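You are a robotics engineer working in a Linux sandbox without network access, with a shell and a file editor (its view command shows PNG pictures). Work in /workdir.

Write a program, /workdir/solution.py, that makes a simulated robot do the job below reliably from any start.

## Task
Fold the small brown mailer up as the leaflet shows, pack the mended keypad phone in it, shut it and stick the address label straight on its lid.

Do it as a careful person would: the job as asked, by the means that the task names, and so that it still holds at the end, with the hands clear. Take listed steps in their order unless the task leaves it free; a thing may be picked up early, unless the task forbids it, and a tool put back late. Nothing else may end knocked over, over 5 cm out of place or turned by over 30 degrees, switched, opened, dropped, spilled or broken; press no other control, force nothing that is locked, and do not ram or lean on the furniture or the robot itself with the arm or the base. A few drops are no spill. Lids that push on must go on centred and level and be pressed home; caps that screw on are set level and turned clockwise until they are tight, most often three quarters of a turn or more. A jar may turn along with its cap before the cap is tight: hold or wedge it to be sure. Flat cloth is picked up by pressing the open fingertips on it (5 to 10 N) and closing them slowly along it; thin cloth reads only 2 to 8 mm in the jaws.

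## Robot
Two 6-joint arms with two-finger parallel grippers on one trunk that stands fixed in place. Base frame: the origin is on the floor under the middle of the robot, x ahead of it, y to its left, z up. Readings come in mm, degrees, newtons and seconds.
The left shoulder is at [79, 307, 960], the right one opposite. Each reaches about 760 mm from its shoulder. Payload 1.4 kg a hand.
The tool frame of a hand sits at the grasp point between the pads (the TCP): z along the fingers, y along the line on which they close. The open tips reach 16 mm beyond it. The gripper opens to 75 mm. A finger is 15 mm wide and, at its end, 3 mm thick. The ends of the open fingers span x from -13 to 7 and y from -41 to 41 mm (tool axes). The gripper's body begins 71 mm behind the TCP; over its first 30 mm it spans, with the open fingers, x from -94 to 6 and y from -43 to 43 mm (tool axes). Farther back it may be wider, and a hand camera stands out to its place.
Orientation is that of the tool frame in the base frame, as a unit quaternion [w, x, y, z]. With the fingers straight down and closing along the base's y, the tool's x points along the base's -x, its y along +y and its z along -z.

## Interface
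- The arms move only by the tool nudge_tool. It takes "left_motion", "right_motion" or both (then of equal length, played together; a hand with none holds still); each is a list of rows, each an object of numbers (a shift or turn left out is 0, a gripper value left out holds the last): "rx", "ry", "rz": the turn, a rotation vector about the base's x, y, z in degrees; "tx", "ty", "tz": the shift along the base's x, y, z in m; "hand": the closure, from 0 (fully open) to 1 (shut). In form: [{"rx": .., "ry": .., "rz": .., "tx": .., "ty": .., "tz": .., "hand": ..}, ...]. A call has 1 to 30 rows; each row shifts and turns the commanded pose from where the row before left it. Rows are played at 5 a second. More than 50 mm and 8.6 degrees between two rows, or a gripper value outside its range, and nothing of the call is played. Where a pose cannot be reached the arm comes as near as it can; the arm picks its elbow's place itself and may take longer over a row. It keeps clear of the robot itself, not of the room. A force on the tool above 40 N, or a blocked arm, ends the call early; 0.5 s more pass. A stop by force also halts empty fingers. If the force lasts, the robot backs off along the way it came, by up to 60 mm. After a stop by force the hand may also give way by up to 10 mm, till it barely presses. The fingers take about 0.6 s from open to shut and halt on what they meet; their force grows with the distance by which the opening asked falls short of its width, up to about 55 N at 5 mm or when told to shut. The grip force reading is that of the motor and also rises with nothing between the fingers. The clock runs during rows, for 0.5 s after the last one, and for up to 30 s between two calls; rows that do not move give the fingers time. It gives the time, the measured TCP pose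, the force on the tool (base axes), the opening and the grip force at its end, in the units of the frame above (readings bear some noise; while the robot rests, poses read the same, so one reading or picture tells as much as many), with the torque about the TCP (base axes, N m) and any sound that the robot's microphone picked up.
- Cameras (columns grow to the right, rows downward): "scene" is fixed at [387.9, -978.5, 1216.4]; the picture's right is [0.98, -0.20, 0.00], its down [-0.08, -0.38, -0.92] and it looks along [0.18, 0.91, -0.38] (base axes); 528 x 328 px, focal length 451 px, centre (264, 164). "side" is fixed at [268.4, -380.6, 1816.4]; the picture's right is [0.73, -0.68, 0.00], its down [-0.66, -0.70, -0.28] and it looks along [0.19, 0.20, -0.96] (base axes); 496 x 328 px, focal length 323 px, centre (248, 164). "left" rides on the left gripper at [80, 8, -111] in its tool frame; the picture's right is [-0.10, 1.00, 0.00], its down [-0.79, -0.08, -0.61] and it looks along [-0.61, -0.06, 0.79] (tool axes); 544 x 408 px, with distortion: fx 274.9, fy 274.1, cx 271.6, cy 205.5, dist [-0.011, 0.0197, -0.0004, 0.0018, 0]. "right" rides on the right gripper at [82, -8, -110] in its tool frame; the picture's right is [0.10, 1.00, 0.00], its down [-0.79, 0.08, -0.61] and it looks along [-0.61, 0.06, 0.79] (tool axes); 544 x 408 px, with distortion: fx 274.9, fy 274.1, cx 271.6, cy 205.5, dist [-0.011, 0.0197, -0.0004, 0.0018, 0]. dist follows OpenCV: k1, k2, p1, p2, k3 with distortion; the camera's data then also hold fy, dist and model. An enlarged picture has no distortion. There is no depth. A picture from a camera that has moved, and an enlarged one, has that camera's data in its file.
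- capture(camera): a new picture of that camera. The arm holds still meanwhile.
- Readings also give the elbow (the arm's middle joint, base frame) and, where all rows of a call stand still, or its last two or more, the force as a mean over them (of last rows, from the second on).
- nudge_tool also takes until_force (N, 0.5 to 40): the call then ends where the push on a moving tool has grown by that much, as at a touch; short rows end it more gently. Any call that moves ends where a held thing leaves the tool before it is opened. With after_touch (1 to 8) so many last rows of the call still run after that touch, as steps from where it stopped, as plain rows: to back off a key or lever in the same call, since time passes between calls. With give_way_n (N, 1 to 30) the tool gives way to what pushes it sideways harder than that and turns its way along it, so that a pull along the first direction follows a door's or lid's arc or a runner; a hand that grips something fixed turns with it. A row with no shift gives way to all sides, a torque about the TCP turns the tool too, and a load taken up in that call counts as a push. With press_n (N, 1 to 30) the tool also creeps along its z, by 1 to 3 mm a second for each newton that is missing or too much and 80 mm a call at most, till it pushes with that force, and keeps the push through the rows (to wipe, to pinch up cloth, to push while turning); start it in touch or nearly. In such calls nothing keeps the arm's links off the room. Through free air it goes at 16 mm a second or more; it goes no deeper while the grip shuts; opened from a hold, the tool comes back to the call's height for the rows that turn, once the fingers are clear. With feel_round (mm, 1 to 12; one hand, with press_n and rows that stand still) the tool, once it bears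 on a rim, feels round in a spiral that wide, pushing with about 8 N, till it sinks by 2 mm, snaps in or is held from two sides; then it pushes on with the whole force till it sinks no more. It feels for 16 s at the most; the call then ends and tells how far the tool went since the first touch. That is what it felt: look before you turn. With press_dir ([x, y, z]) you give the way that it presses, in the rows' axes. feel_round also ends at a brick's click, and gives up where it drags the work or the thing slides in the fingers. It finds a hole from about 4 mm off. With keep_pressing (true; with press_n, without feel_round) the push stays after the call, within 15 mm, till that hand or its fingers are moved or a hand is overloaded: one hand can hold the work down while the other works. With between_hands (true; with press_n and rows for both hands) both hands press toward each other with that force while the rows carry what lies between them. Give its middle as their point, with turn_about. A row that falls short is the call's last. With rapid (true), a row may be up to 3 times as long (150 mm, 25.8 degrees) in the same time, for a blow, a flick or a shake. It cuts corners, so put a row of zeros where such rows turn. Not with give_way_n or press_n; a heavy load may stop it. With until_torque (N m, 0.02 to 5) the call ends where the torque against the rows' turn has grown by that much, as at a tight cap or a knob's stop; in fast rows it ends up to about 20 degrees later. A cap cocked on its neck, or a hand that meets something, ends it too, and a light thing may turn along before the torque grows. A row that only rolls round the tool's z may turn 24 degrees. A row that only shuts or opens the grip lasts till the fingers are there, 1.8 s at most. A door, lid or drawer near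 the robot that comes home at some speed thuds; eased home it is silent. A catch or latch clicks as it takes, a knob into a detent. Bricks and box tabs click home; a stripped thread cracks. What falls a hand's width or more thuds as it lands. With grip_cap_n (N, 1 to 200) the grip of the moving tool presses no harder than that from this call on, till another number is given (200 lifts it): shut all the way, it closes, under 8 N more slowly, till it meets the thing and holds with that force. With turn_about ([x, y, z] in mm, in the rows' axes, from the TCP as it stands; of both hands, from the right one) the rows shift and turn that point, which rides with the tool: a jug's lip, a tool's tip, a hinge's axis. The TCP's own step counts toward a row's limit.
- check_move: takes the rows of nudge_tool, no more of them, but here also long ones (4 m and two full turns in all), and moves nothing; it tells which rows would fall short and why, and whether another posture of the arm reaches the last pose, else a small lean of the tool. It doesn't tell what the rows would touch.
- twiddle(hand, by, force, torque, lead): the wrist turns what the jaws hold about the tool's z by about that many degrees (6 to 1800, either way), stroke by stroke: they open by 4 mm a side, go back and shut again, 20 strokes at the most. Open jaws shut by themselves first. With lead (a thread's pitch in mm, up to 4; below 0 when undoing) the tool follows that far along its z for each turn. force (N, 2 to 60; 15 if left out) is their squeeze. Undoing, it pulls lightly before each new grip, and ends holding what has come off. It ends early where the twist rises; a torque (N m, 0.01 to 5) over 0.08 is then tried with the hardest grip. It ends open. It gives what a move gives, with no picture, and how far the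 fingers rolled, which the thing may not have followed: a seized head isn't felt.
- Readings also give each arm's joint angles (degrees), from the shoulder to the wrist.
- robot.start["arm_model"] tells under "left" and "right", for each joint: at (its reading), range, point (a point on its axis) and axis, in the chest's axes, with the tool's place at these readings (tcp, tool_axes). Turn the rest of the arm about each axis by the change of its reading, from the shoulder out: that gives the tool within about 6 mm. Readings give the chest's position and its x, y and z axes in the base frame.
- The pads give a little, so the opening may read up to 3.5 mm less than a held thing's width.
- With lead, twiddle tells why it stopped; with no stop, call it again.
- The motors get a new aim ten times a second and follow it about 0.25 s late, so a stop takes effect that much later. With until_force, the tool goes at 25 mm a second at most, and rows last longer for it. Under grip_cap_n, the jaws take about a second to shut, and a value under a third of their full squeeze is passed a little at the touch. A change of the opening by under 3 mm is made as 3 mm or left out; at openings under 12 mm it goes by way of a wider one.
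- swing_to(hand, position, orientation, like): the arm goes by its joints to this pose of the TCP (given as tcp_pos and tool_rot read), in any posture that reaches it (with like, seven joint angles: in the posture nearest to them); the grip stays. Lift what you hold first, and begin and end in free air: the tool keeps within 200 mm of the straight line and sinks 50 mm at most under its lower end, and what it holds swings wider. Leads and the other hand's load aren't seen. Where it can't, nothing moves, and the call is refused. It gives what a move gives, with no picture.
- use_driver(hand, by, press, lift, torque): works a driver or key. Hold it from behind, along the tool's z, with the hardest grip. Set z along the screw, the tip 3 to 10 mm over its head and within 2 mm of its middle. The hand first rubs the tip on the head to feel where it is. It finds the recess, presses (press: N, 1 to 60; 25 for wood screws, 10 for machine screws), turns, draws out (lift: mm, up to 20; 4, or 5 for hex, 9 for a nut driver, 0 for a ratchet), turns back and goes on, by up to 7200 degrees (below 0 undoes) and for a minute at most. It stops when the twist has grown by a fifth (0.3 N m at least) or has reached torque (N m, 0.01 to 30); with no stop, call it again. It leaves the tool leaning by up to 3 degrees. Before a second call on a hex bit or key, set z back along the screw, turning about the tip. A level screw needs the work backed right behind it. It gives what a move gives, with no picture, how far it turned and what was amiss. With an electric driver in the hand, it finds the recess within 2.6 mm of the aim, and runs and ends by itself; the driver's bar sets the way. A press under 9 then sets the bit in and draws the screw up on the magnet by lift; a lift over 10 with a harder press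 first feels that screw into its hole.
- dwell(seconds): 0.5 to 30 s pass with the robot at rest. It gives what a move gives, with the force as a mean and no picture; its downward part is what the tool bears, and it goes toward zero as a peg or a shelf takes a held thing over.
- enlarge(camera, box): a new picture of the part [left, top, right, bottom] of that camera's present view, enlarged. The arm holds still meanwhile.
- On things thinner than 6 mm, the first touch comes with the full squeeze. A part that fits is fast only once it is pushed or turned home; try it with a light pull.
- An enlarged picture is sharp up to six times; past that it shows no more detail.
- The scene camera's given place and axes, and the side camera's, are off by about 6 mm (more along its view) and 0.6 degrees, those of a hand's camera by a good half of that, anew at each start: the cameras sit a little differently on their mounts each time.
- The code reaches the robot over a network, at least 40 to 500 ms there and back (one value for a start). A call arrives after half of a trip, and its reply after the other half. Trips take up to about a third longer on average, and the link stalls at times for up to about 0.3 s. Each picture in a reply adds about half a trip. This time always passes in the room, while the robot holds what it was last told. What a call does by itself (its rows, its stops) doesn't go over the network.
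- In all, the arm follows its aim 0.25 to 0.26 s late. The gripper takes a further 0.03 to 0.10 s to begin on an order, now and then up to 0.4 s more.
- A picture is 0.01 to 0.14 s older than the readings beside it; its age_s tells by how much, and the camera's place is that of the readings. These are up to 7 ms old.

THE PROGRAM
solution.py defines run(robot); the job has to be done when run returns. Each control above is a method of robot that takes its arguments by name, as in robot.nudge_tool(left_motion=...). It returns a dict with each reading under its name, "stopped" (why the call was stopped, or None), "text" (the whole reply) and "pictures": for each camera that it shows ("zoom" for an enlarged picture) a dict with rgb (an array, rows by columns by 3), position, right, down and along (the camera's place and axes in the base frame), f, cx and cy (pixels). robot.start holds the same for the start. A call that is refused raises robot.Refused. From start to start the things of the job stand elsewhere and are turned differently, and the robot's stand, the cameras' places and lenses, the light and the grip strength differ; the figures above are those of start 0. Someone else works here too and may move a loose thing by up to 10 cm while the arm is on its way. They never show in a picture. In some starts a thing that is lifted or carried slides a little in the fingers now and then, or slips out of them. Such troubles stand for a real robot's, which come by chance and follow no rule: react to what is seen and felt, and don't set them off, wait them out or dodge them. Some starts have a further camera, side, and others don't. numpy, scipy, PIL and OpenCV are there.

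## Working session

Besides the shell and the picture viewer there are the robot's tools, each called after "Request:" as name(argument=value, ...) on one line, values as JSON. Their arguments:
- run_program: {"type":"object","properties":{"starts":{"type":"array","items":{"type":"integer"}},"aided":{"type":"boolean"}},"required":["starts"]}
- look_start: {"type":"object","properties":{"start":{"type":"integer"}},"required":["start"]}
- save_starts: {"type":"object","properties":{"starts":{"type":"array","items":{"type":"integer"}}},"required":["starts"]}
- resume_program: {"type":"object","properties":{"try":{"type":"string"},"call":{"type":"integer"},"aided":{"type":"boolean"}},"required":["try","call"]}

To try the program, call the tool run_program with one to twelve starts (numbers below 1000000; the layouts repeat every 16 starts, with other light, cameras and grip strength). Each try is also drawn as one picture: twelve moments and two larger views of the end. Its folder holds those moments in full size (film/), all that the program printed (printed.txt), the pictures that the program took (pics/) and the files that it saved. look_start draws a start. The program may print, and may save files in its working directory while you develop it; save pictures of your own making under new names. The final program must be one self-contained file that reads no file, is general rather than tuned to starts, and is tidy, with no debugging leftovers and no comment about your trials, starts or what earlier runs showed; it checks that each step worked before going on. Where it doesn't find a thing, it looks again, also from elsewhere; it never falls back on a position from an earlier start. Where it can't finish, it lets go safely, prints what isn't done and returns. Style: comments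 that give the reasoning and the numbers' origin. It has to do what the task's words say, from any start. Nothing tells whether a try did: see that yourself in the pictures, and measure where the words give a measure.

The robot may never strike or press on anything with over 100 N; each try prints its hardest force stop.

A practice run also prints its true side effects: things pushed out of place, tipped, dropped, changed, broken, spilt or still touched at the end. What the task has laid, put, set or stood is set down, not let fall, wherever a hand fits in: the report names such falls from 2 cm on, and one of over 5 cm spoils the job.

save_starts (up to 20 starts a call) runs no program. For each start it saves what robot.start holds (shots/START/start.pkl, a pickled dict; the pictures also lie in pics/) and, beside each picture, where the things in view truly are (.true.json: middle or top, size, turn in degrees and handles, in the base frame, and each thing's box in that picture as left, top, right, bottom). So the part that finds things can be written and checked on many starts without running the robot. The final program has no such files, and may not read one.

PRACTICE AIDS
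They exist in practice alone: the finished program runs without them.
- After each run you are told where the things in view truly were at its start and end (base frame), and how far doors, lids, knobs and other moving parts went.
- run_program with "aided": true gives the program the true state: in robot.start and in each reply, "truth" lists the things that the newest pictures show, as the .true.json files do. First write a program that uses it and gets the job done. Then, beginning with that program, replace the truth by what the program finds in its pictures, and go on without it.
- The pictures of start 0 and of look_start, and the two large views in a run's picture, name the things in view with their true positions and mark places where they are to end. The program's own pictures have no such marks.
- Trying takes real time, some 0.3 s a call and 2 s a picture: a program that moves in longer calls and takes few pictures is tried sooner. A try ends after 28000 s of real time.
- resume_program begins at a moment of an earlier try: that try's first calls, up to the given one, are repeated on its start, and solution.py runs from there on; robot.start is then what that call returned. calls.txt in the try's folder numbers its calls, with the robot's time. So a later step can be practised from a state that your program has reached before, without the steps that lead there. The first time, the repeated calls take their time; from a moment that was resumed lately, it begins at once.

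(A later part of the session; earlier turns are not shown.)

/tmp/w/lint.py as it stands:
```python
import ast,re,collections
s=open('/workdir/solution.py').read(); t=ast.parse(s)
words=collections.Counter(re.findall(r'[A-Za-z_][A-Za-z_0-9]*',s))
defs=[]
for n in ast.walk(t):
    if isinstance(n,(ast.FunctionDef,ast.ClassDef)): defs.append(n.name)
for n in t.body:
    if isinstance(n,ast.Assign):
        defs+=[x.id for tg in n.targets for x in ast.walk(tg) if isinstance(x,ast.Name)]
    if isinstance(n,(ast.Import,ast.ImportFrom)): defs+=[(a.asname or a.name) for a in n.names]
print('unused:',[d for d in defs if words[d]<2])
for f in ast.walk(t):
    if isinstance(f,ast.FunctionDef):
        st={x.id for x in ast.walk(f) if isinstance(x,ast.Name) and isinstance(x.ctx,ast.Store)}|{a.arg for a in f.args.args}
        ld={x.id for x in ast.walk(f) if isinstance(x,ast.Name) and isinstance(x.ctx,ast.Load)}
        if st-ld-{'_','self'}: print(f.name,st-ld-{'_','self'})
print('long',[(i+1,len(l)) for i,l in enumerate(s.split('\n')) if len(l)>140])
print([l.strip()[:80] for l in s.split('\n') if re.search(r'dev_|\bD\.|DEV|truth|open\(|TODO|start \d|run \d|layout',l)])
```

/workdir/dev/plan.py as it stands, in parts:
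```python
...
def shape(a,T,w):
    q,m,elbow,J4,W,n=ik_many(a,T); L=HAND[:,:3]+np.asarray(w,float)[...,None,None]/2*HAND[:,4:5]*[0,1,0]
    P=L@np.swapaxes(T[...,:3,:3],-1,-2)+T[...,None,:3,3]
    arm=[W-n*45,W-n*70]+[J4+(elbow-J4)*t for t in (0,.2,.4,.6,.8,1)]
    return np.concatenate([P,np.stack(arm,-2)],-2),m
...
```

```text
truly, at the start (base frame, mm): small brown mailer middle [401.0, 29.0, 741.0], turned -82.0 degrees; mended keypad phone middle [525.0, 246.0, 748.0], turned -43.0 degrees; small brown mailer inside top [405.0, 29.0, 743.0], turned -82.0 degrees; address label middle [525.0, -250.0, 815.0], turned -97.0 degrees; small brown mailer left inner wall middle [376.0, 199.0, 741.0], turned to 0.0 degrees (shut 90.0, open 0.0); label feeder middle [562.0, -255.0, 777.0], turned -97.0 degrees; small brown mailer left wall top middle [380.0, 172.0, 741.0], turned to 0.0 degrees (shut 90.0, open 0.0); small brown mailer left front ear middle [309.0, 130.0, 741.0], turned to -0.0 degrees (shut 90.0, open 0.0); small brown mailer left outer wall middle [384.0, 145.0, 741.0], turned to 0.0 degrees (shut 90.0, open 0.0); small brown mailer right inner wall middle [425.0, -141.0, 741.0], turned to 0.0 degrees (shut 90.0, open 0.0); small brown mailer left back ear middle [461.0, 152.0, 741.0], turned to 0.0 degrees (shut 90.0, open 0.0)
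truly, at the end (base frame, mm): small brown mailer middle [409.0, 17.0, 741.0], turned -88.0 degrees; mended keypad phone middle [405.0, 17.0, 751.0], turned -89.0 degrees; small brown mailer inside top [413.0, 17.0, 743.0], turned -88.0 degrees; address label middle [409.0, -1.0, 789.0], turned -88.0 degrees; small brown mailer left wall top middle [405.0, 107.0, 790.0], turned to 79.8 degrees (shut 90.0, open 0.0); small brown mailer left front ear middle [374.0, 106.0, 765.0], turned to 89.5 degrees (shut 90.0, open 0.0); small brown mailer left outer wall middle [405.0, 110.0, 766.0], turned to 89.5 degrees (shut 90.0, open 0.0); small brown mailer right wall top middle [412.0, -73.0, 790.0], turned to 81.5 degrees (shut 90.0, open 0.0); small brown mailer left inner wall middle [405.0, 103.0, 767.0], turned to 99.2 degrees (shut 90.0, open 0.0); small brown mailer left lid wing middle [405.0, 99.0, 770.0], turned to 88.7 degrees (shut 90.0, open 0.0); small brown mailer right front ear middle [381.0, -74.0, 765.0], turned to 89.5 degrees (shut 90.0, open 0.0); label feeder middle [562.0, -255.0, 777.0], turned -97.0 degrees; small brown mailer left back ear middle [435.0, 108.0, 764.0], turned to 89.5 degrees (shut 90.0, open 0.0); small brown mailer right outer wall middle [412.0, -77.0, 766.0], turned to 89.5 degrees (shut 90.0, open 0.0); small brown mailer right inner wall middle [412.0, -69.0, 767.0], turned to 97.6 degrees (shut 90.0, open 0.0); small brown mailer right lid wing middle [412.0, -65.0, 770.0], turned to 88.7 degrees (shut 90.0, open 0.0)
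truly, parts that move: small brown mailer left inner wall turns from 90 (shut) to 0 (open) degrees: 0 at the start, -0.1 to 130.9 on the way, 99.2 at the end; small brown mailer left wall top turns from 90 (shut) to 0 (open) degrees: 0 at the start, 0 to 81.8 on the way, 79.8 at the end; small brown mailer left front ear turns from 90 (shut) to 0 (open) degrees: -0 at the start, -12.2 to 156.1 on the way, 89.5 at the end; small brown mailer left outer wall turns from 90 (shut) to 0 (open) degrees: 0 at the start, -0.1 to 90.7 on the way, 89.5 at the end; small brown mailer right inner wall turns from 90 (shut) to 0 (open) degrees: 0 at the start, -0.1 to 103.5 on the way, 97.6 at the end; small brown mailer left back ear turns from 90 (shut) to 0 (open) degrees: 0 at the start, 0 to 144 on the way, 89.5 at the end; small brown mailer right front ear turns from 90 (shut) to 0 (open) degrees: -0 at the start, -12.2 to 142.4 on the way, 89.5 at the end; small brown mailer right wall top turns from 90 (shut) to 0 (open) degrees: 0 at the start, 0 to 97.8 on the way, 81.5 at the end
Looking again: stopped in row 11 (right hand): the force on the tool passed its limit at 40 N
Looking again: stopped in row 2 (right hand): the held thing left the tool; the commanded pose is now the measured one
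Done.

start 8012: the program ran to its end; ended at 1427 s after 568 calls; force stops 0; side effects: none; picture: runs/096_start8012/film.png
truly, at the start (base frame, mm): small brown mailer middle [448.0, 25.0, 741.0], turned -177.0 degrees; mended keypad phone middle [474.0, 295.0, 748.0], turned 178.0 degrees; small brown mailer inside top [448.0, 21.0, 743.0], turned -177.0 degrees; address label middle [604.0, -274.0, 815.0], turned -76.0 degrees; small brown mailer tuck flap middle [458.0, -202.0, 741.0], turned to 0.0 degrees (shut 90.0, open 0.0); small brown mailer right lid wing middle [356.0, -135.0, 741.0], turned to 0.0 degrees (shut 90.0, open 0.0); small brown mailer lid middle [455.0, -129.0, 741.0], turned to -0.0 degrees (shut 90.0, open 0.0)
truly, at the end (base frame, mm): small brown mailer middle [405.0, -10.0, 741.0], turned -97.0 degrees; mended keypad phone middle [399.0, -13.0, 751.0], turned 83.0 degrees; small brown mailer inside top [409.0, -10.0, 743.0], turned -97.0 degrees; address label middle [406.0, -28.0, 789.0], turned -97.0 degrees; small brown mailer right wall top middle [395.0, -99.0, 790.0], turned to 76.8 degrees (shut 90.0, open 0.0); small brown mailer right front ear middle [364.0, -96.0, 765.0], turned to 89.5 degrees (shut 90.0, open 0.0); small brown mailer right outer wall middle [394.0, -103.0, 766.0], turned to 89.6 degrees (shut 90.0, open 0.0); small brown mailer left wall top middle [416.0, 80.0, 790.0], turned to 78.3 degrees (shut 90.0, open 0.0); small brown mailer right inner wall middle [395.0, -96.0, 768.0], turned to 102.1 degrees (shut 90.0, open 0.0); small brown mailer right lid wing middle [395.0, -92.0, 770.0], turned to 88.7 degrees (shut 90.0, open 0.0); small brown mailer left front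 ear middle [385.0, 83.0, 765.0], turned to 89.5 degrees (shut 90.0, open 0.0); small brown mailer right back ear middle [425.0, -103.0, 764.0], turned to 89.5 degrees (shut 90.0, open 0.0); small brown mailer left outer wall middle [416.0, 83.0, 766.0], turned to 89.5 degrees (shut 90.0, open 0.0); small brown mailer left inner wall middle [415.0, 76.0, 767.0], turned to 100.6 degrees (shut 90.0, open 0.0); small brown mailer left lid wing middle [414.0, 72.0, 770.0], turned to 88.7 degrees (shut 90.0, open 0.0); small brown mailer left back ear middle [446.0, 76.0, 764.0], turned to 89.5 degrees (shut 90.0, open 0.0)
truly, parts that move: small brown mailer tuck flap turns from 90 (shut) to 0 (open) degrees: 0 at the start, -4.8 to 127.7 on the way, 88.3 at the end; small brown mailer right lid wing turns from 90 (shut) to 0 (open) degrees: 0 at the start, -3.3 to 145.4 on the way, 88.7 at the end; small brown mailer lid turns from 90 (shut) to 0 (open) degrees: -0 at the start, -15.3 to 91.2 on the way, 91.2 at the end; small brown mailer right front ear turns from 90 (shut) to 0 (open) degrees: -0 at the start, -10.7 to 143.8 on the way, 89.5 at the end; small brown mailer right back ear turns from 90 (shut) to 0 (open) degrees: 0 at the start, 0 to 145.2 on the way, 89.5 at the end; small brown mailer front wall turns from 90 (shut) to 0 (open) degrees: 0 at the start, -0.1 to 139.7 on the way, 89.2 at the end; small brown mailer right wall top turns from 90 (shut) to 0 (open) degrees: -0 at the start, -0.7 to 79.3 on the way, 76.8 at the end; small brown mailer right outer wall turns from 90 (shut) to 0 (open) degrees: -0 at the start, -0.1 to 90.7 on the way, 89.6 at the end
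Done.

start 8013: the program ran to its end; ended at 1410 s after 621 calls; force stops 0; side effects: none; picture: runs/096_start8013/film.png
truly, at the start (base frame, mm): small brown mailer middle [326.0, -14.0, 741.0], turned -102.0 degrees; mended keypad phone middle [455.0, 284.0, 748.0], turned 11.0 degrees; small brown mailer inside top [329.0, -15.0, 743.0], turned -102.0 degrees; address label middle [474.0, -252.0, 815.0], turned -106.0 degrees; small brown mailer right inner wall middle [290.0, -182.0, 741.0], turned to 0.0 degrees (shut 90.0, open 0.0); label feeder middle [511.0, -262.0, 777.0], turned -106.0 degrees; small brown mailer right wall top middle [296.0, -156.0, 741.0], turned to 0.0 degrees (shut 90.0, open 0.0); small brown mailer left inner wall middle [361.0, 154.0, 741.0], turned to 0.0 degrees (shut 90.0, open 0.0); small brown mailer left wall top middle [355.0, 128.0, 741.0], turned to 0.0 degrees (shut 90.0, open 0.0); small brown mailer right outer wall middle [301.0, -129.0, 741.0], turned to 0.0 degrees (shut 90.0, open 0.0); small brown mailer left front ear middle [274.0, 113.0, 741.0], turned to -0.0 degrees (shut 90.0, open 0.0); small brown mailer right back ear middle [377.0, -140.0, 741.0], turned to 0.0 degrees (shut 90.0, open 0.0)
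truly, at the end (base frame, mm): small brown mailer middle [419.0, 68.0, 741.0], turned -82.0 degrees; mended keypad phone middle [418.0, 67.0, 751.0], turned -83.0 degrees; small brown mailer inside top [423.0, 68.0, 743.0], turned -82.0 degrees; address label middle [421.0, 49.0, 789.0], turned -83.0 degrees; label feeder middle [511.0, -262.0, 777.0], turned -106.0 degrees; small brown mailer left wall top middle [406.0, 157.0, 790.0], turned to 77.1 degrees (shut 90.0, open 0.0); small brown mailer left front ear middle [375.0, 152.0, 765.0], turned to 89.5 degrees (shut 90.0, open 0.0); small brown mailer left outer wall middle [406.0, 160.0, 766.0], turned to 89.6 degrees (shut 90.0, open 0.0); small brown mailer left inner wall middle [407.0, 153.0, 767.0], turned to 101.9 degrees (shut 90.0, open 0.0); small brown mailer left lid wing middle [407.0, 149.0, 770.0], turned to 88.7 degrees (shut 90.0, open 0.0); small brown mailer left back ear middle [436.0, 161.0, 764.0], turned to 89.5 degrees (shut 90.0, open 0.0); small brown mailer right wall top middle [432.0, -22.0, 790.0], turned to 80.1 degrees (shut 90.0, open 0.0); small brown mailer right front ear middle [401.0, -26.0, 765.0], turned to 89.5 degrees (shut 90.0, open 0.0); small brown mailer right outer wall middle [433.0, -25.0, 766.0], turned to 89.5 degrees (shut 90.0, open 0.0); small brown mailer lid middle [420.0, 68.0, 787.0], turned to 91.2 degrees (shut 90.0, open 0.0); small brown mailer right inner wall middle [432.0, -18.0, 767.0], turned to 98.9 degrees (shut 90.0, open 0.0)
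truly, parts that move: small brown mailer right inner wall turns from 90 (shut) to 0 (open) degrees: 0 at the start, -0.2 to 100.8 on the way, 98.9 at the end; small brown mailer right wall top turns from 90 (shut) to 0 (open) degrees: 0 at the start, -0.9 to 99 on the way, 80.1 at the end; small brown mailer left inner wall turns from 90 (shut) to 0 (open) degrees: 0 at the start, -0.1 to 129.6 on the way, 101.9 at the end; small brown mailer left wall top turns from 90 (shut) to 0 (open) degrees: 0 at the start, -0.3 to 79.4 on the way, 77.1 at the end; small brown mailer right outer wall turns from 90 (shut) to 0 (open) degrees: 0 at the start, -0.1 to 90.7 on the way, 89.5 at the end; small brown mailer left front ear turns from 90 (shut) to 0 (open) degrees: -0 at the start, -18.6 to 143.1 on the way, 89.5 at the end; small brown mailer right back ear turns from 90 (shut) to 0 (open) degrees: 0 at the start, 0 to 147.2 on the way, 89.5 at the end; small brown mailer left outer wall turns from 90 (shut) to 0 (open) degrees: -0 at the start, -0.1 to 90.6 on the way, 89.6 at the end
Done.

start 8015: the program ran to its end; ended at 1640 s after 610 calls; force stops 0; side effects: none; picture: runs/096_start8015/film.png
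truly, at the start (base frame, mm): small brown mailer middle [423.0, 124.0, 741.0], turned -49.0 degrees; mended keypad phone middle [396.0, 320.0, 748.0], turned 30.0 degrees; small brown mailer inside top [426.0, 127.0, 743.0], turned -49.0 degrees; address label middle [458.0, -235.0, 815.0], turned -91.0 degrees; small brown mailer left outer wall middle [345.0, 213.0, 741.0], turned to -0.0 degrees (shut 90.0, open 0.0); small brown mailer left wall top middle [327.0, 233.0, 741.0], turned to 0.0 degrees (shut 90.0, open 0.0); small brown mailer left inner wall middle [309.0, 253.0, 741.0], turned to 0.0 degrees (shut 90.0, open 0.0); small brown mailer left front ear middle [290.0, 159.0, 741.0], turned to -0.0 degrees (shut 90.0, open 0.0); small brown mailer left back ear middle [405.0, 260.0, 741.0], turned to 0.0 degrees (shut 90.0, open 0.0); small brown mailer front wall middle [364.0, 73.0, 741.0], turned to 0.0 degrees (shut 90.0, open 0.0); small brown mailer right front ear middle [440.0, -11.0, 741.0], turned to -0.0 degrees (shut 90.0, open 0.0); small brown mailer back wall middle [481.0, 176.0, 741.0], turned to -0.0 degrees (shut 90.0, open 0.0); small brown mailer left lid wing middle [474.0, 302.0, 741.0], turned to 0.0 degrees (shut 90.0, open 0.0); small brown mailer lid middle [538.0, 227.0, 741.0], turned to -0.0 degrees (shut 90.0, open 0.0); label feeder middle [496.0, -236.0, 777.0], turned -91.0 degrees; small brown mailer right outer wall middle [500.0, 36.0, 741.0], turned to -0.0 degrees (shut 90.0, open 0.0)
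truly, at the end (base frame, mm): small brown mailer middle [412.0, 71.0, 741.0], turned -82.0 degrees; mended keypad phone middle [411.0, 68.0, 751.0], turned -82.0 degrees; small brown mailer inside top [416.0, 72.0, 743.0], turned -82.0 degrees; address label middle [412.0, 55.0, 789.0], turned -83.0 degrees; label feeder middle [496.0, -236.0, 777.0], turned -91.0 degrees; small brown mailer left wall top middle [399.0, 161.0, 790.0], turned to 79.8 degrees (shut 90.0, open 0.0); small brown mailer left front ear middle [368.0, 156.0, 765.0], turned to 89.5 degrees (shut 90.0, open 0.0); small brown mailer left outer wall middle [398.0, 164.0, 766.0], turned to 89.5 degrees (shut 90.0, open 0.0); small brown mailer left inner wall middle [399.0, 157.0, 767.0], turned to 99.2 degrees (shut 90.0, open 0.0); small brown mailer left back ear middle [429.0, 165.0, 764.0], turned to 89.5 degrees (shut 90.0, open 0.0); small brown mailer right wall top middle [425.0, -18.0, 790.0], turned to 82.1 degrees (shut 90.0, open 0.0); small brown mailer right outer wall middle [425.0, -21.0, 766.0], turned to 89.5 degrees (shut 90.0, open 0.0); small brown mailer lid middle [412.0, 71.0, 787.0], turned to 91.2 degrees (shut 90.0, open 0.0); small brown mailer right inner wall middle [424.0, -14.0, 767.0], turned to 96.9 degrees (shut 90.0, open 0.0); small brown mailer right lid wing middle [423.0, -10.0, 770.0], turned to 88.7 degrees (shut 90.0, open 0.0); small brown mailer front wall middle [358.0, 64.0, 765.0], turned to 89.2 degrees (shut 90.0, open 0.0)
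truly, parts that move: small brown mailer left outer wall turns from 90 (shut) to 0 (open) degrees: -0 at the start, -0.1 to 90.7 on the way, 89.5 at the end; small brown mailer left wall top turns from 90 (shut) to 0 (open) degrees: 0 at the start, 0 to 81.9 on the way, 79.8 at the end; small brown mailer left inner wall turns from 90 (shut) to 0 (open) degrees: 0 at the start, 0 to 126.2 on the way, 99.2 at the end; small brown mailer left front ear turns from 90 (shut) to 0 (open) degrees: -0 at the start, -11.8 to 145.5 on the way, 89.5 at the end; small brown mailer left back ear turns from 90 (shut) to 0 (open) degrees: 0 at the start, 0 to 146.7 on the way, 89.5 at the end; small brown mailer front wall turns from 90 (shut) to 0 (open) degrees: 0 at the start, 0 to 140.2 on the way, 89.2 at the end; small brown mailer right front ear turns from 90 (shut) to 0 (open) degrees: -0 at the start, -11.8 to 145.4 on the way, 89.5 at the end; small brown mailer back wall turns from 90 (shut) to 0 (open) degrees: -0 at the start, -0 to 128 on the way, 91.3 at the end
Done.
```

```bash
cd /workdir && cp solution.py /tmp/final_v6.py && rm -rf /tmp/src_v6 && cp -r src /tmp/src_v6 && cat tools/m.py && ls runs/096_start8003 runs/096_start8003/film && ls runs/096_start8003/pics | grep -v json | tr '\n' ' ' | cut -c1-3000
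```

```text
"""m.py run_dir cols width names…: montage into view/a.png"""
import sys,cv2,numpy as np,glob
d,cols,w=sys.argv[1],int(sys.argv[2]),int(sys.argv[3]); ims=[]
for n in sys.argv[4:]:
    f=glob.glob(f'/workdir/runs/{d}/pics/{n}*.png')[0]; i=cv2.imread(f); i=cv2.resize(i,(w,int(w*i.shape[0]/i.shape[1])),interpolation=cv2.INTER_AREA); cv2.putText(i,n,(3,14),0,.5,(0,0,255),1); ims.append(i)
h=max(i.shape[0] for i in ims); W=np.zeros((h*((len(ims)+cols-1)//cols),w*cols,3),np.uint8)
for k,i in enumerate(ims): W[k//cols*h:k//cols*h+i.shape[0],k%cols*w:k%cols*w+w]=i
cv2.imwrite('/workdir/view/a.png',W)
runs/096_start8003:
calls.txt
film
film.png
pics
printed.txt
solution.py

runs/096_start8003/film:
00_0s.png
01_42s.png
02_100s.png
03_144s.png
04_239s.png
05_335s.png
06_546s.png
07_760s.png
08_938s.png
09_1097s.png
10_1354s.png
11_1553s.png
000_left.png 000_right.png 000_scene.png 000_side.png 004_left.png 005_right.png 008_left.png 009_right.png 013_left.png 015_left.png 018_left.png 020_left.png 023_left.png 026_left.png 028_left.png 032_right.png 035_right.png 037_right.png 040_right.png 042_right.png 045_right.png 047_right.png 050_left.png 051_right.png 053_left.png 054_right.png 057_left.png 058_right.png 062_left.png 074_left.png 077_left.png 078_right.png 094_left.png 096_right.png 112_left.png 113_right.png 116_left.png 117_right.png 133_left.png 134_right.png 145_left.png 146_right.png 148_left.png 149_right.png 151_left.png 152_right.png 156_left.png 167_left.png 170_left.png 171_right.png 185_left.png 186_right.png 199_left.png 200_right.png 212_left.png 213_right.png 225_left.png 226_right.png 238_left.png 239_right.png 251_left.png 252_right.png 264_left.png 265_right.png 277_left.png 278_right.png 296_left.png 297_right.png 314_left.png 315_right.png 329_left.png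 330_right.png 349_left.png 350_right.png 371_left.png 372_right.png 389_left.png 390_right.png 406_left.png 407_right.png 424_left.png 425_right.png 441_left.png 442_right.png 465_left.png 466_right.png 515_left.png 516_right.png 527_left.png 528_right.png 551_left.png 552_right.png 591_left.png 592_right.png 595_left.png 606_left.png 608_left.png 609_right.png 625_left.png 626_right.png 641_left.png 642_right.png 658_left.png 659_right.png 696_left.png 697_right.png 700_right.png 706_left.png 727_left.png 728_right.png 
```

View /workdir/runs/096_start8003/film.png

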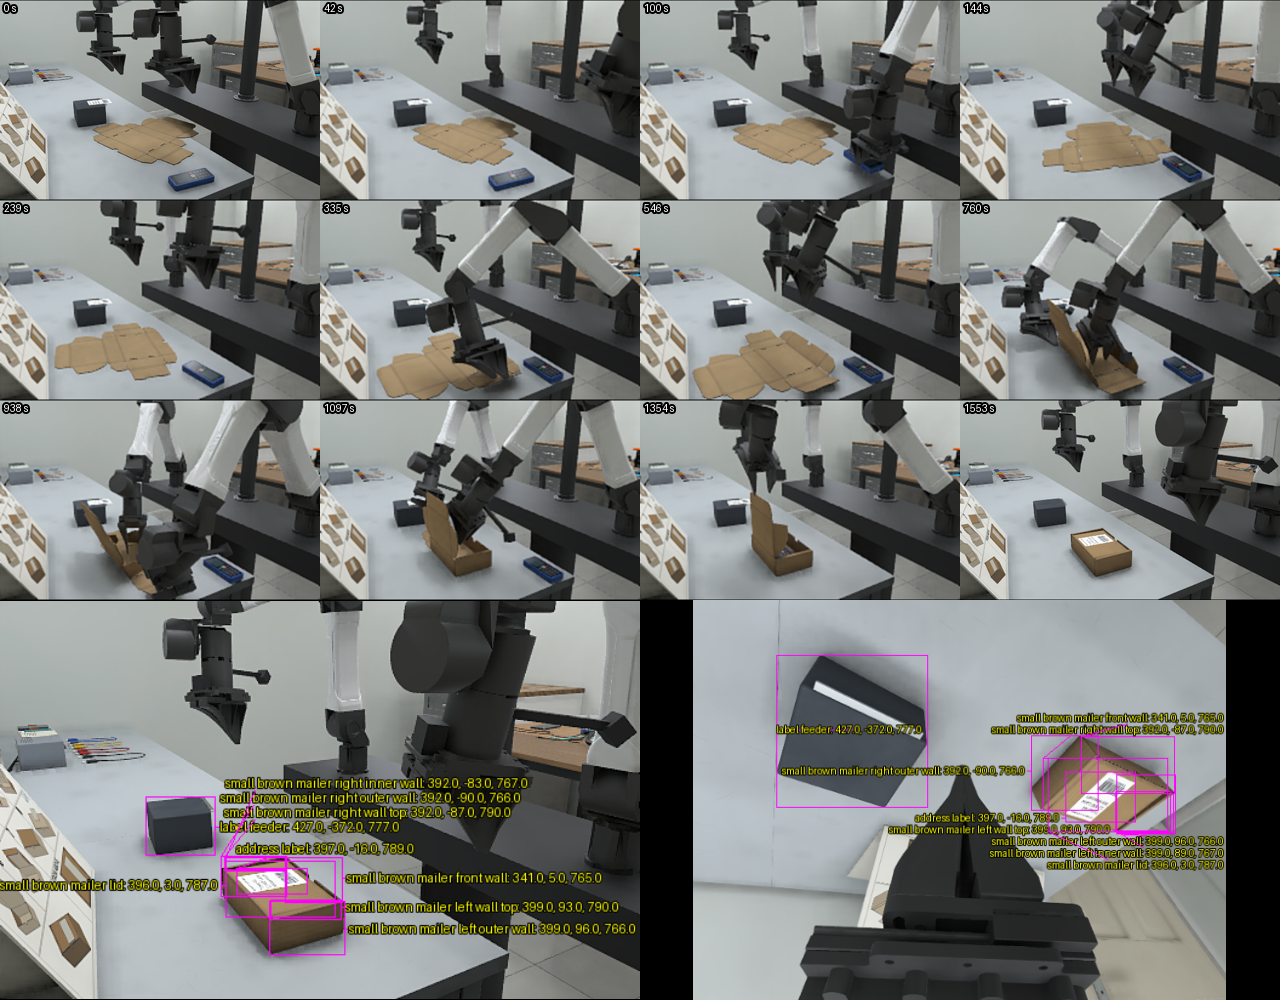

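```bash
cd /workdir && cat > /tmp/w/ends.py <<'E'
import sys,glob,cv2,numpy as np
run=sys.argv[1]; ims=[]
for d in sorted(glob.glob(f'/workdir/runs/{run}_start*')):
    f=sorted(glob.glob(d+'/film/*.png'))[-1]; i=cv2.imread(f)
    i=cv2.resize(i,(420,int(420*i.shape[0]/i.shape[1])),interpolation=cv2.INTER_AREA); cv2.putText(i,d[-4:],(3,16),0,.6,(0,0,255),2); ims.append(i)
h=max(i.shape[0] for i in ims); W=np.zeros((h*((len(ims)+2)//3),420*3,3),np.uint8)
for k,i in enumerate(ims): W[k//3*h:k//3*h+i.shape[0],k%3*420:k%3*420+420]=i
cv2.imwrite('/workdir/view/b.png',W)
E
python3 /tmp/w/ends.py 096; for s in 8002 8008 8009 8010; do echo $s; ls runs/096_start$s/pics | grep -v json | tail -32 | tr '\n' ' '; echo; done; grep -n -i -E "stopp|left the tool|limit" runs/096_start8010/calls.txt | cut -c1-220 | head; head -5 runs/096_start8010/calls.txt | cut -c1-200
```

```text
8002
436_left.png 437_right.png 454_left.png 455_right.png 471_left.png 472_right.png 495_left.png 496_right.png 556_left.png 557_right.png 579_left.png 580_right.png 617_left.png 618_right.png 622_left.png 631_left.png 633_left.png 634_right.png 643_left.png 644_right.png 660_left.png 661_right.png 677_left.png 678_right.png 693_left.png 694_right.png 726_left.png 727_right.png 730_right.png 737_left.png 756_left.png 757_right.png 
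8008
314_left.png 315_right.png 332_left.png 333_right.png 349_left.png 350_right.png 373_left.png 374_right.png 423_left.png 424_right.png 447_left.png 449_right.png 488_left.png 489_right.png 492_left.png 501_left.png 503_left.png 504_right.png 514_left.png 515_right.png 531_left.png 532_right.png 548_left.png 549_right.png 564_left.png 565_right.png 597_left.png 598_right.png 602_right.png 608_left.png 628_left.png 629_right.png 
8009
651_left.png 652_right.png 693_left.png 694_right.png 697_left.png 706_left.png 709_left.png 710_right.png 719_left.png 720_right.png 723_left.png 732_left.png 735_left.png 736_right.png 752_left.png 753_right.png 762_left.png 763_right.png 779_left.png 780_right.png 795_left.png 796_right.png 805_left.png 806_right.png 837_left.png 838_right.png 841_right.png 849_left.png 870_left.png 871_right.png 873_left.png 874_right.png 
8010
339_left.png 340_right.png 363_left.png 364_right.png 407_left.png 408_right.png 431_left.png 432_right.png 465_left.png 466_right.png 468_left.png 469_right.png 471_left.png 472_right.png 508_left.png 509_right.png 512_left.png 521_left.png 524_left.png 525_right.png 541_left.png 542_right.png 558_left.png 559_right.png 575_left.png 576_right.png 604_left.png 605_right.png 608_right.png 615_left.png 637_left.png 638_right.png 
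1 1.2 s swing_to
2 2.4 s swing_to
3 6.1 s nudge_tool
4 6.5 s capture
5 7.3 s capture
```

View /workdir/view/b.png

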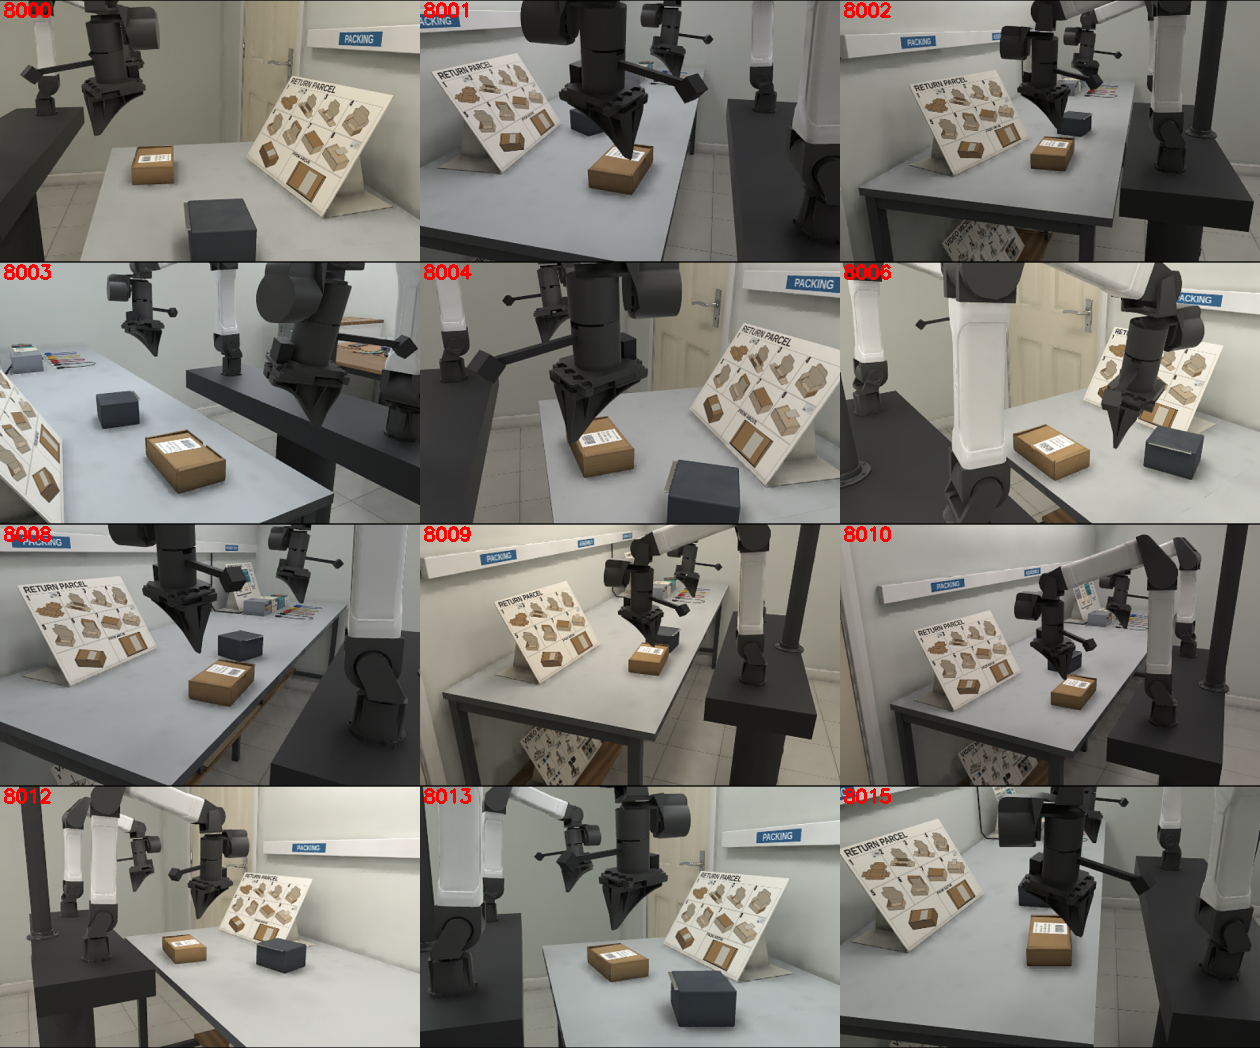

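```bash
cd /workdir && python3 - <<'E'
import cv2,numpy as np,glob
sel=[('8008','503_left'),('8008','564_left'),('8003','608_left'),('8003','658_left'),
('8002','633_left'),('8002','643_left'),('8002','660_left'),('8002','693_left'),
('8009','709_left'),('8009','719_left'),('8009','735_left'),('8009','795_left'),
('8010','431_left'),('8010','465_left'),('8010','468_left'),('8010','471_left')]
w=340; ims=[]
for s,n in sel:
    i=cv2.imread(f'runs/096_start{s}/pics/{n}.png'); i=cv2.resize(i,(w,255),interpolation=cv2.INTER_AREA); cv2.putText(i,s+' '+n,(3,14),0,.5,(0,0,255),1); ims.append(i)
cv2.imwrite('view/a.png',np.vstack([np.hstack(ims[k:k+4]) for k in range(0,16,4)]))
i=cv2.imread(sorted(glob.glob('runs/096_start8000/film/*.png'))[-1]); print(i.shape)
h,w=i.shape[:2]; c=i[int(h*.22):int(h*.88),int(w*.2):int(w*.98)]
cv2.imwrite('view/c.png',cv2.resize(c,None,fx=2.2,fy=2.2,interpolation=cv2.INTER_CUBIC))
E
ls view | head -50; ls *.md notes* 2>/dev/null
```

```text
(400, 640, 3)
a.png
all_scene.png
all_side.png
b.png
b1.png
b2.png
b3.png
blank_rect.npy
c.png
pnp.pkl
```

View /workdir/view/a.png

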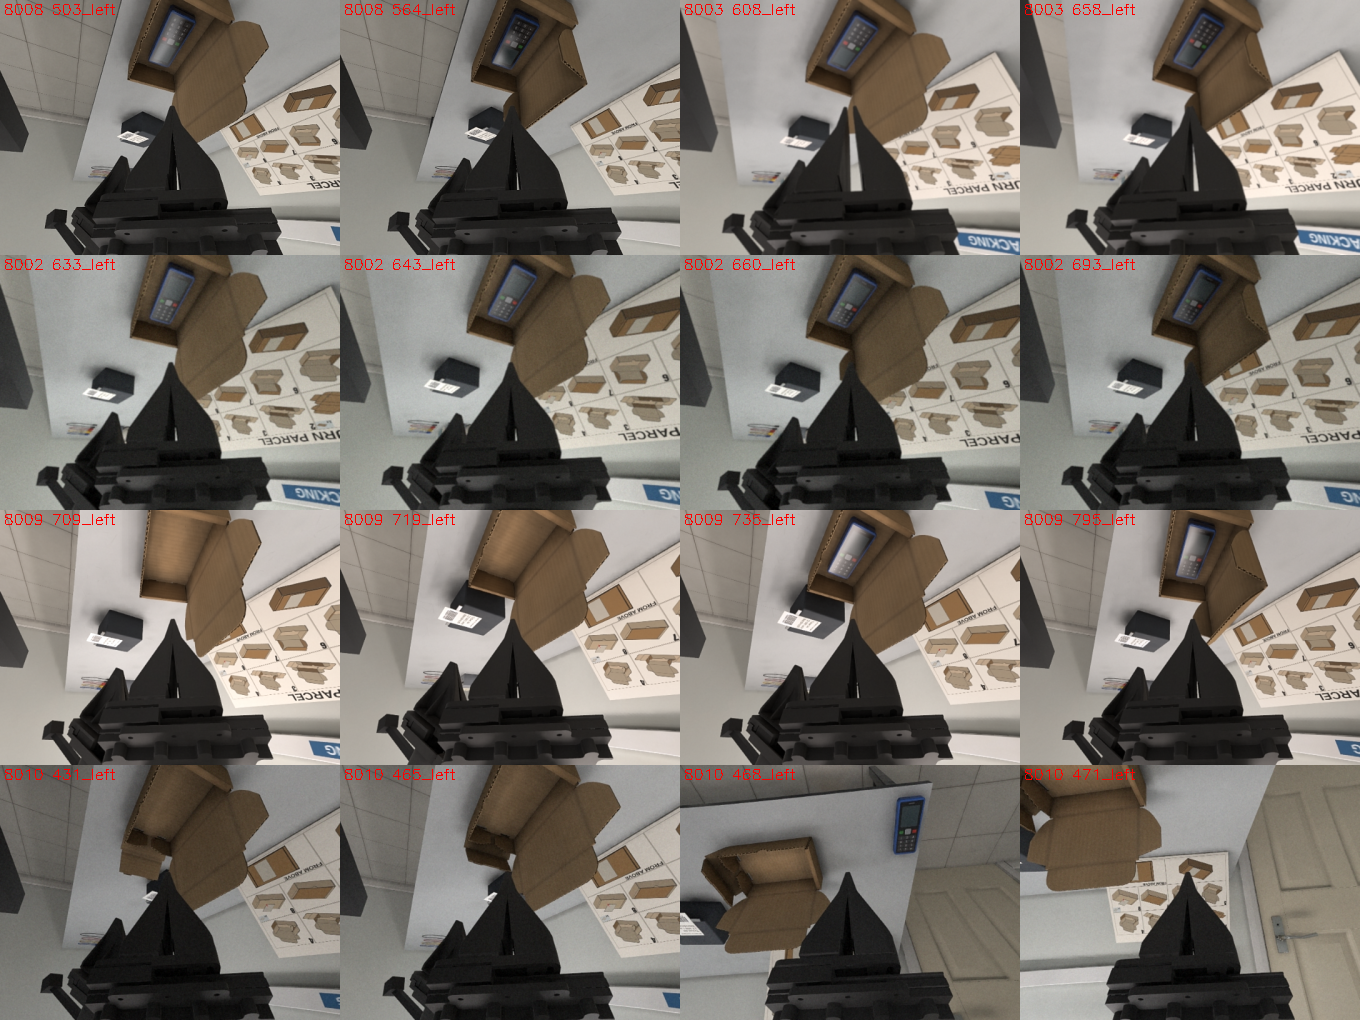

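View /workdir/view/c.png

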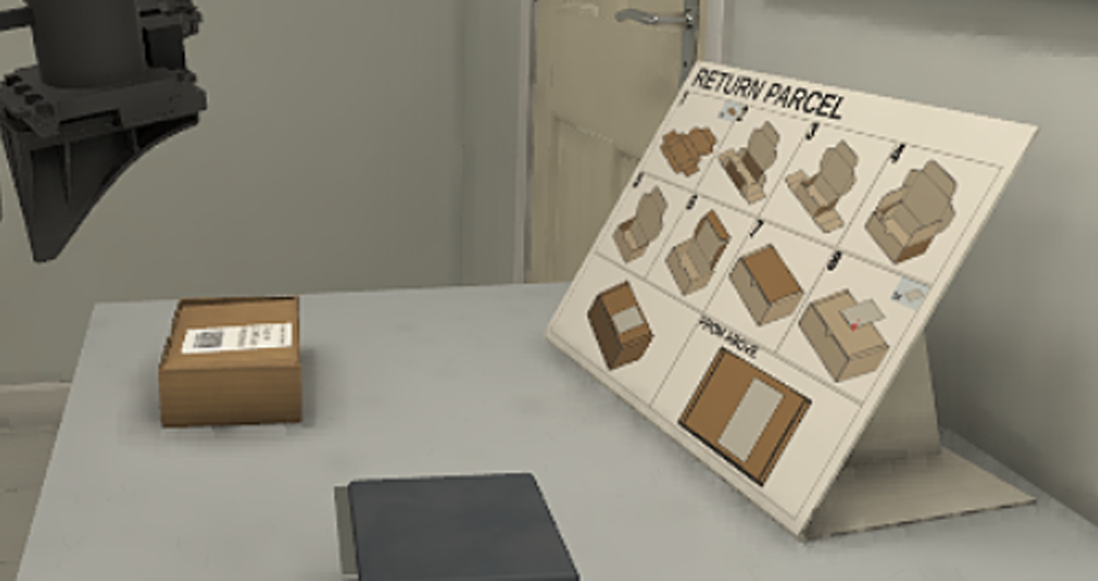

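```bash
cd /workdir && cmp solution.py runs/096_start8000/solution.py && echo same-as-run && python3 /tmp/w/lint.py && grep -n -E "^(import|from) " solution.py && echo "--- leftovers:" && grep -n -i -E "#DEV|truth|pickle|imwrite|imread|np\.(save|load)|[^_.a-z]open\(|TODO|FIXME|debug|trial|earlier run|start [0-9]|layout" solution.py | cut -c1-170; echo "--- prints:"; grep -n "print(" solution.py | cut -c1-170; sed -n 1,30p solution.py; for s in 8002 8009 8010; do cat runs/096_start$s/printed.txt; done
```

```text
same-as-run
unused: ['run']
long []
[]
11:from collections import Counter, namedtuple
12:from contextlib import suppress
13:from copy import copy
15:import cv2
16:import numpy as np
17:from scipy.optimize import least_squares
18:from scipy.spatial import cKDTree
19:from scipy.spatial.transform import Rotation
--- leftovers:
1254:def trials(angles, name):
1277:            angles = max([angles] + trials(angles, name), key=merit)
--- prints:
2610:                print(f"Looking again: {str(failure).partition(' (the readings')[0]}")
2618:        print("Not done: " + ", ".join(text for text in undone if undone[text]) if any(undone.values()) else "Done.")
2627:        print(f"Giving up: {failure}")
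"""Fold the mailer, pack the phone, shut the lid and stick the address label on it.

The hand cameras first find the flat blank, whose known outline also calibrates both arms. From then on the
program goes round one loop: look at the mailer (its place and the angle of every crease), pick the first step of
the leaflet that is not yet done, plan it against a model of arms, card and surroundings, and do it. So every step
is checked by the next look, and repeated where it did not take.

Units are mm, degrees and N. A pose is a 4x4 matrix. The mailer's frame has its origin in the middle of the base's
upper face, X to the right wall, Y to the back wall and Z up. "side" is +1 for right and -1 for left.
"""
from collections import Counter, namedtuple
from contextlib import suppress
from copy import copy

import cv2
import numpy as np
from scipy.optimize import least_squares
from scipy.spatial import cKDTree
from scipy.spatial.transform import Rotation

RAD = np.pi / 180
EX, EY, EZ = np.eye(3)
TABLE = 740.0  # height of the bench, as the fixed cameras see it; the calibration refers both arms to it
TRUNK = 162.0  # the x of the robot's front
CARD = 3.0  # thickness of the card


class Failed(Exception):
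    """A step cannot be planned, or did not go as planned."""

Looking again: the phone is not in the hand
Looking again: the phone is not where it was put
Done.
Looking again: the phone is not in the hand
Done.
Looking again: stopped in row 11 (right hand): the force on the tool passed its limit at 40 N
Looking again: stopped in row 2 (right hand): the held thing left the tool; the commanded pose is now the measured one
Done.
```

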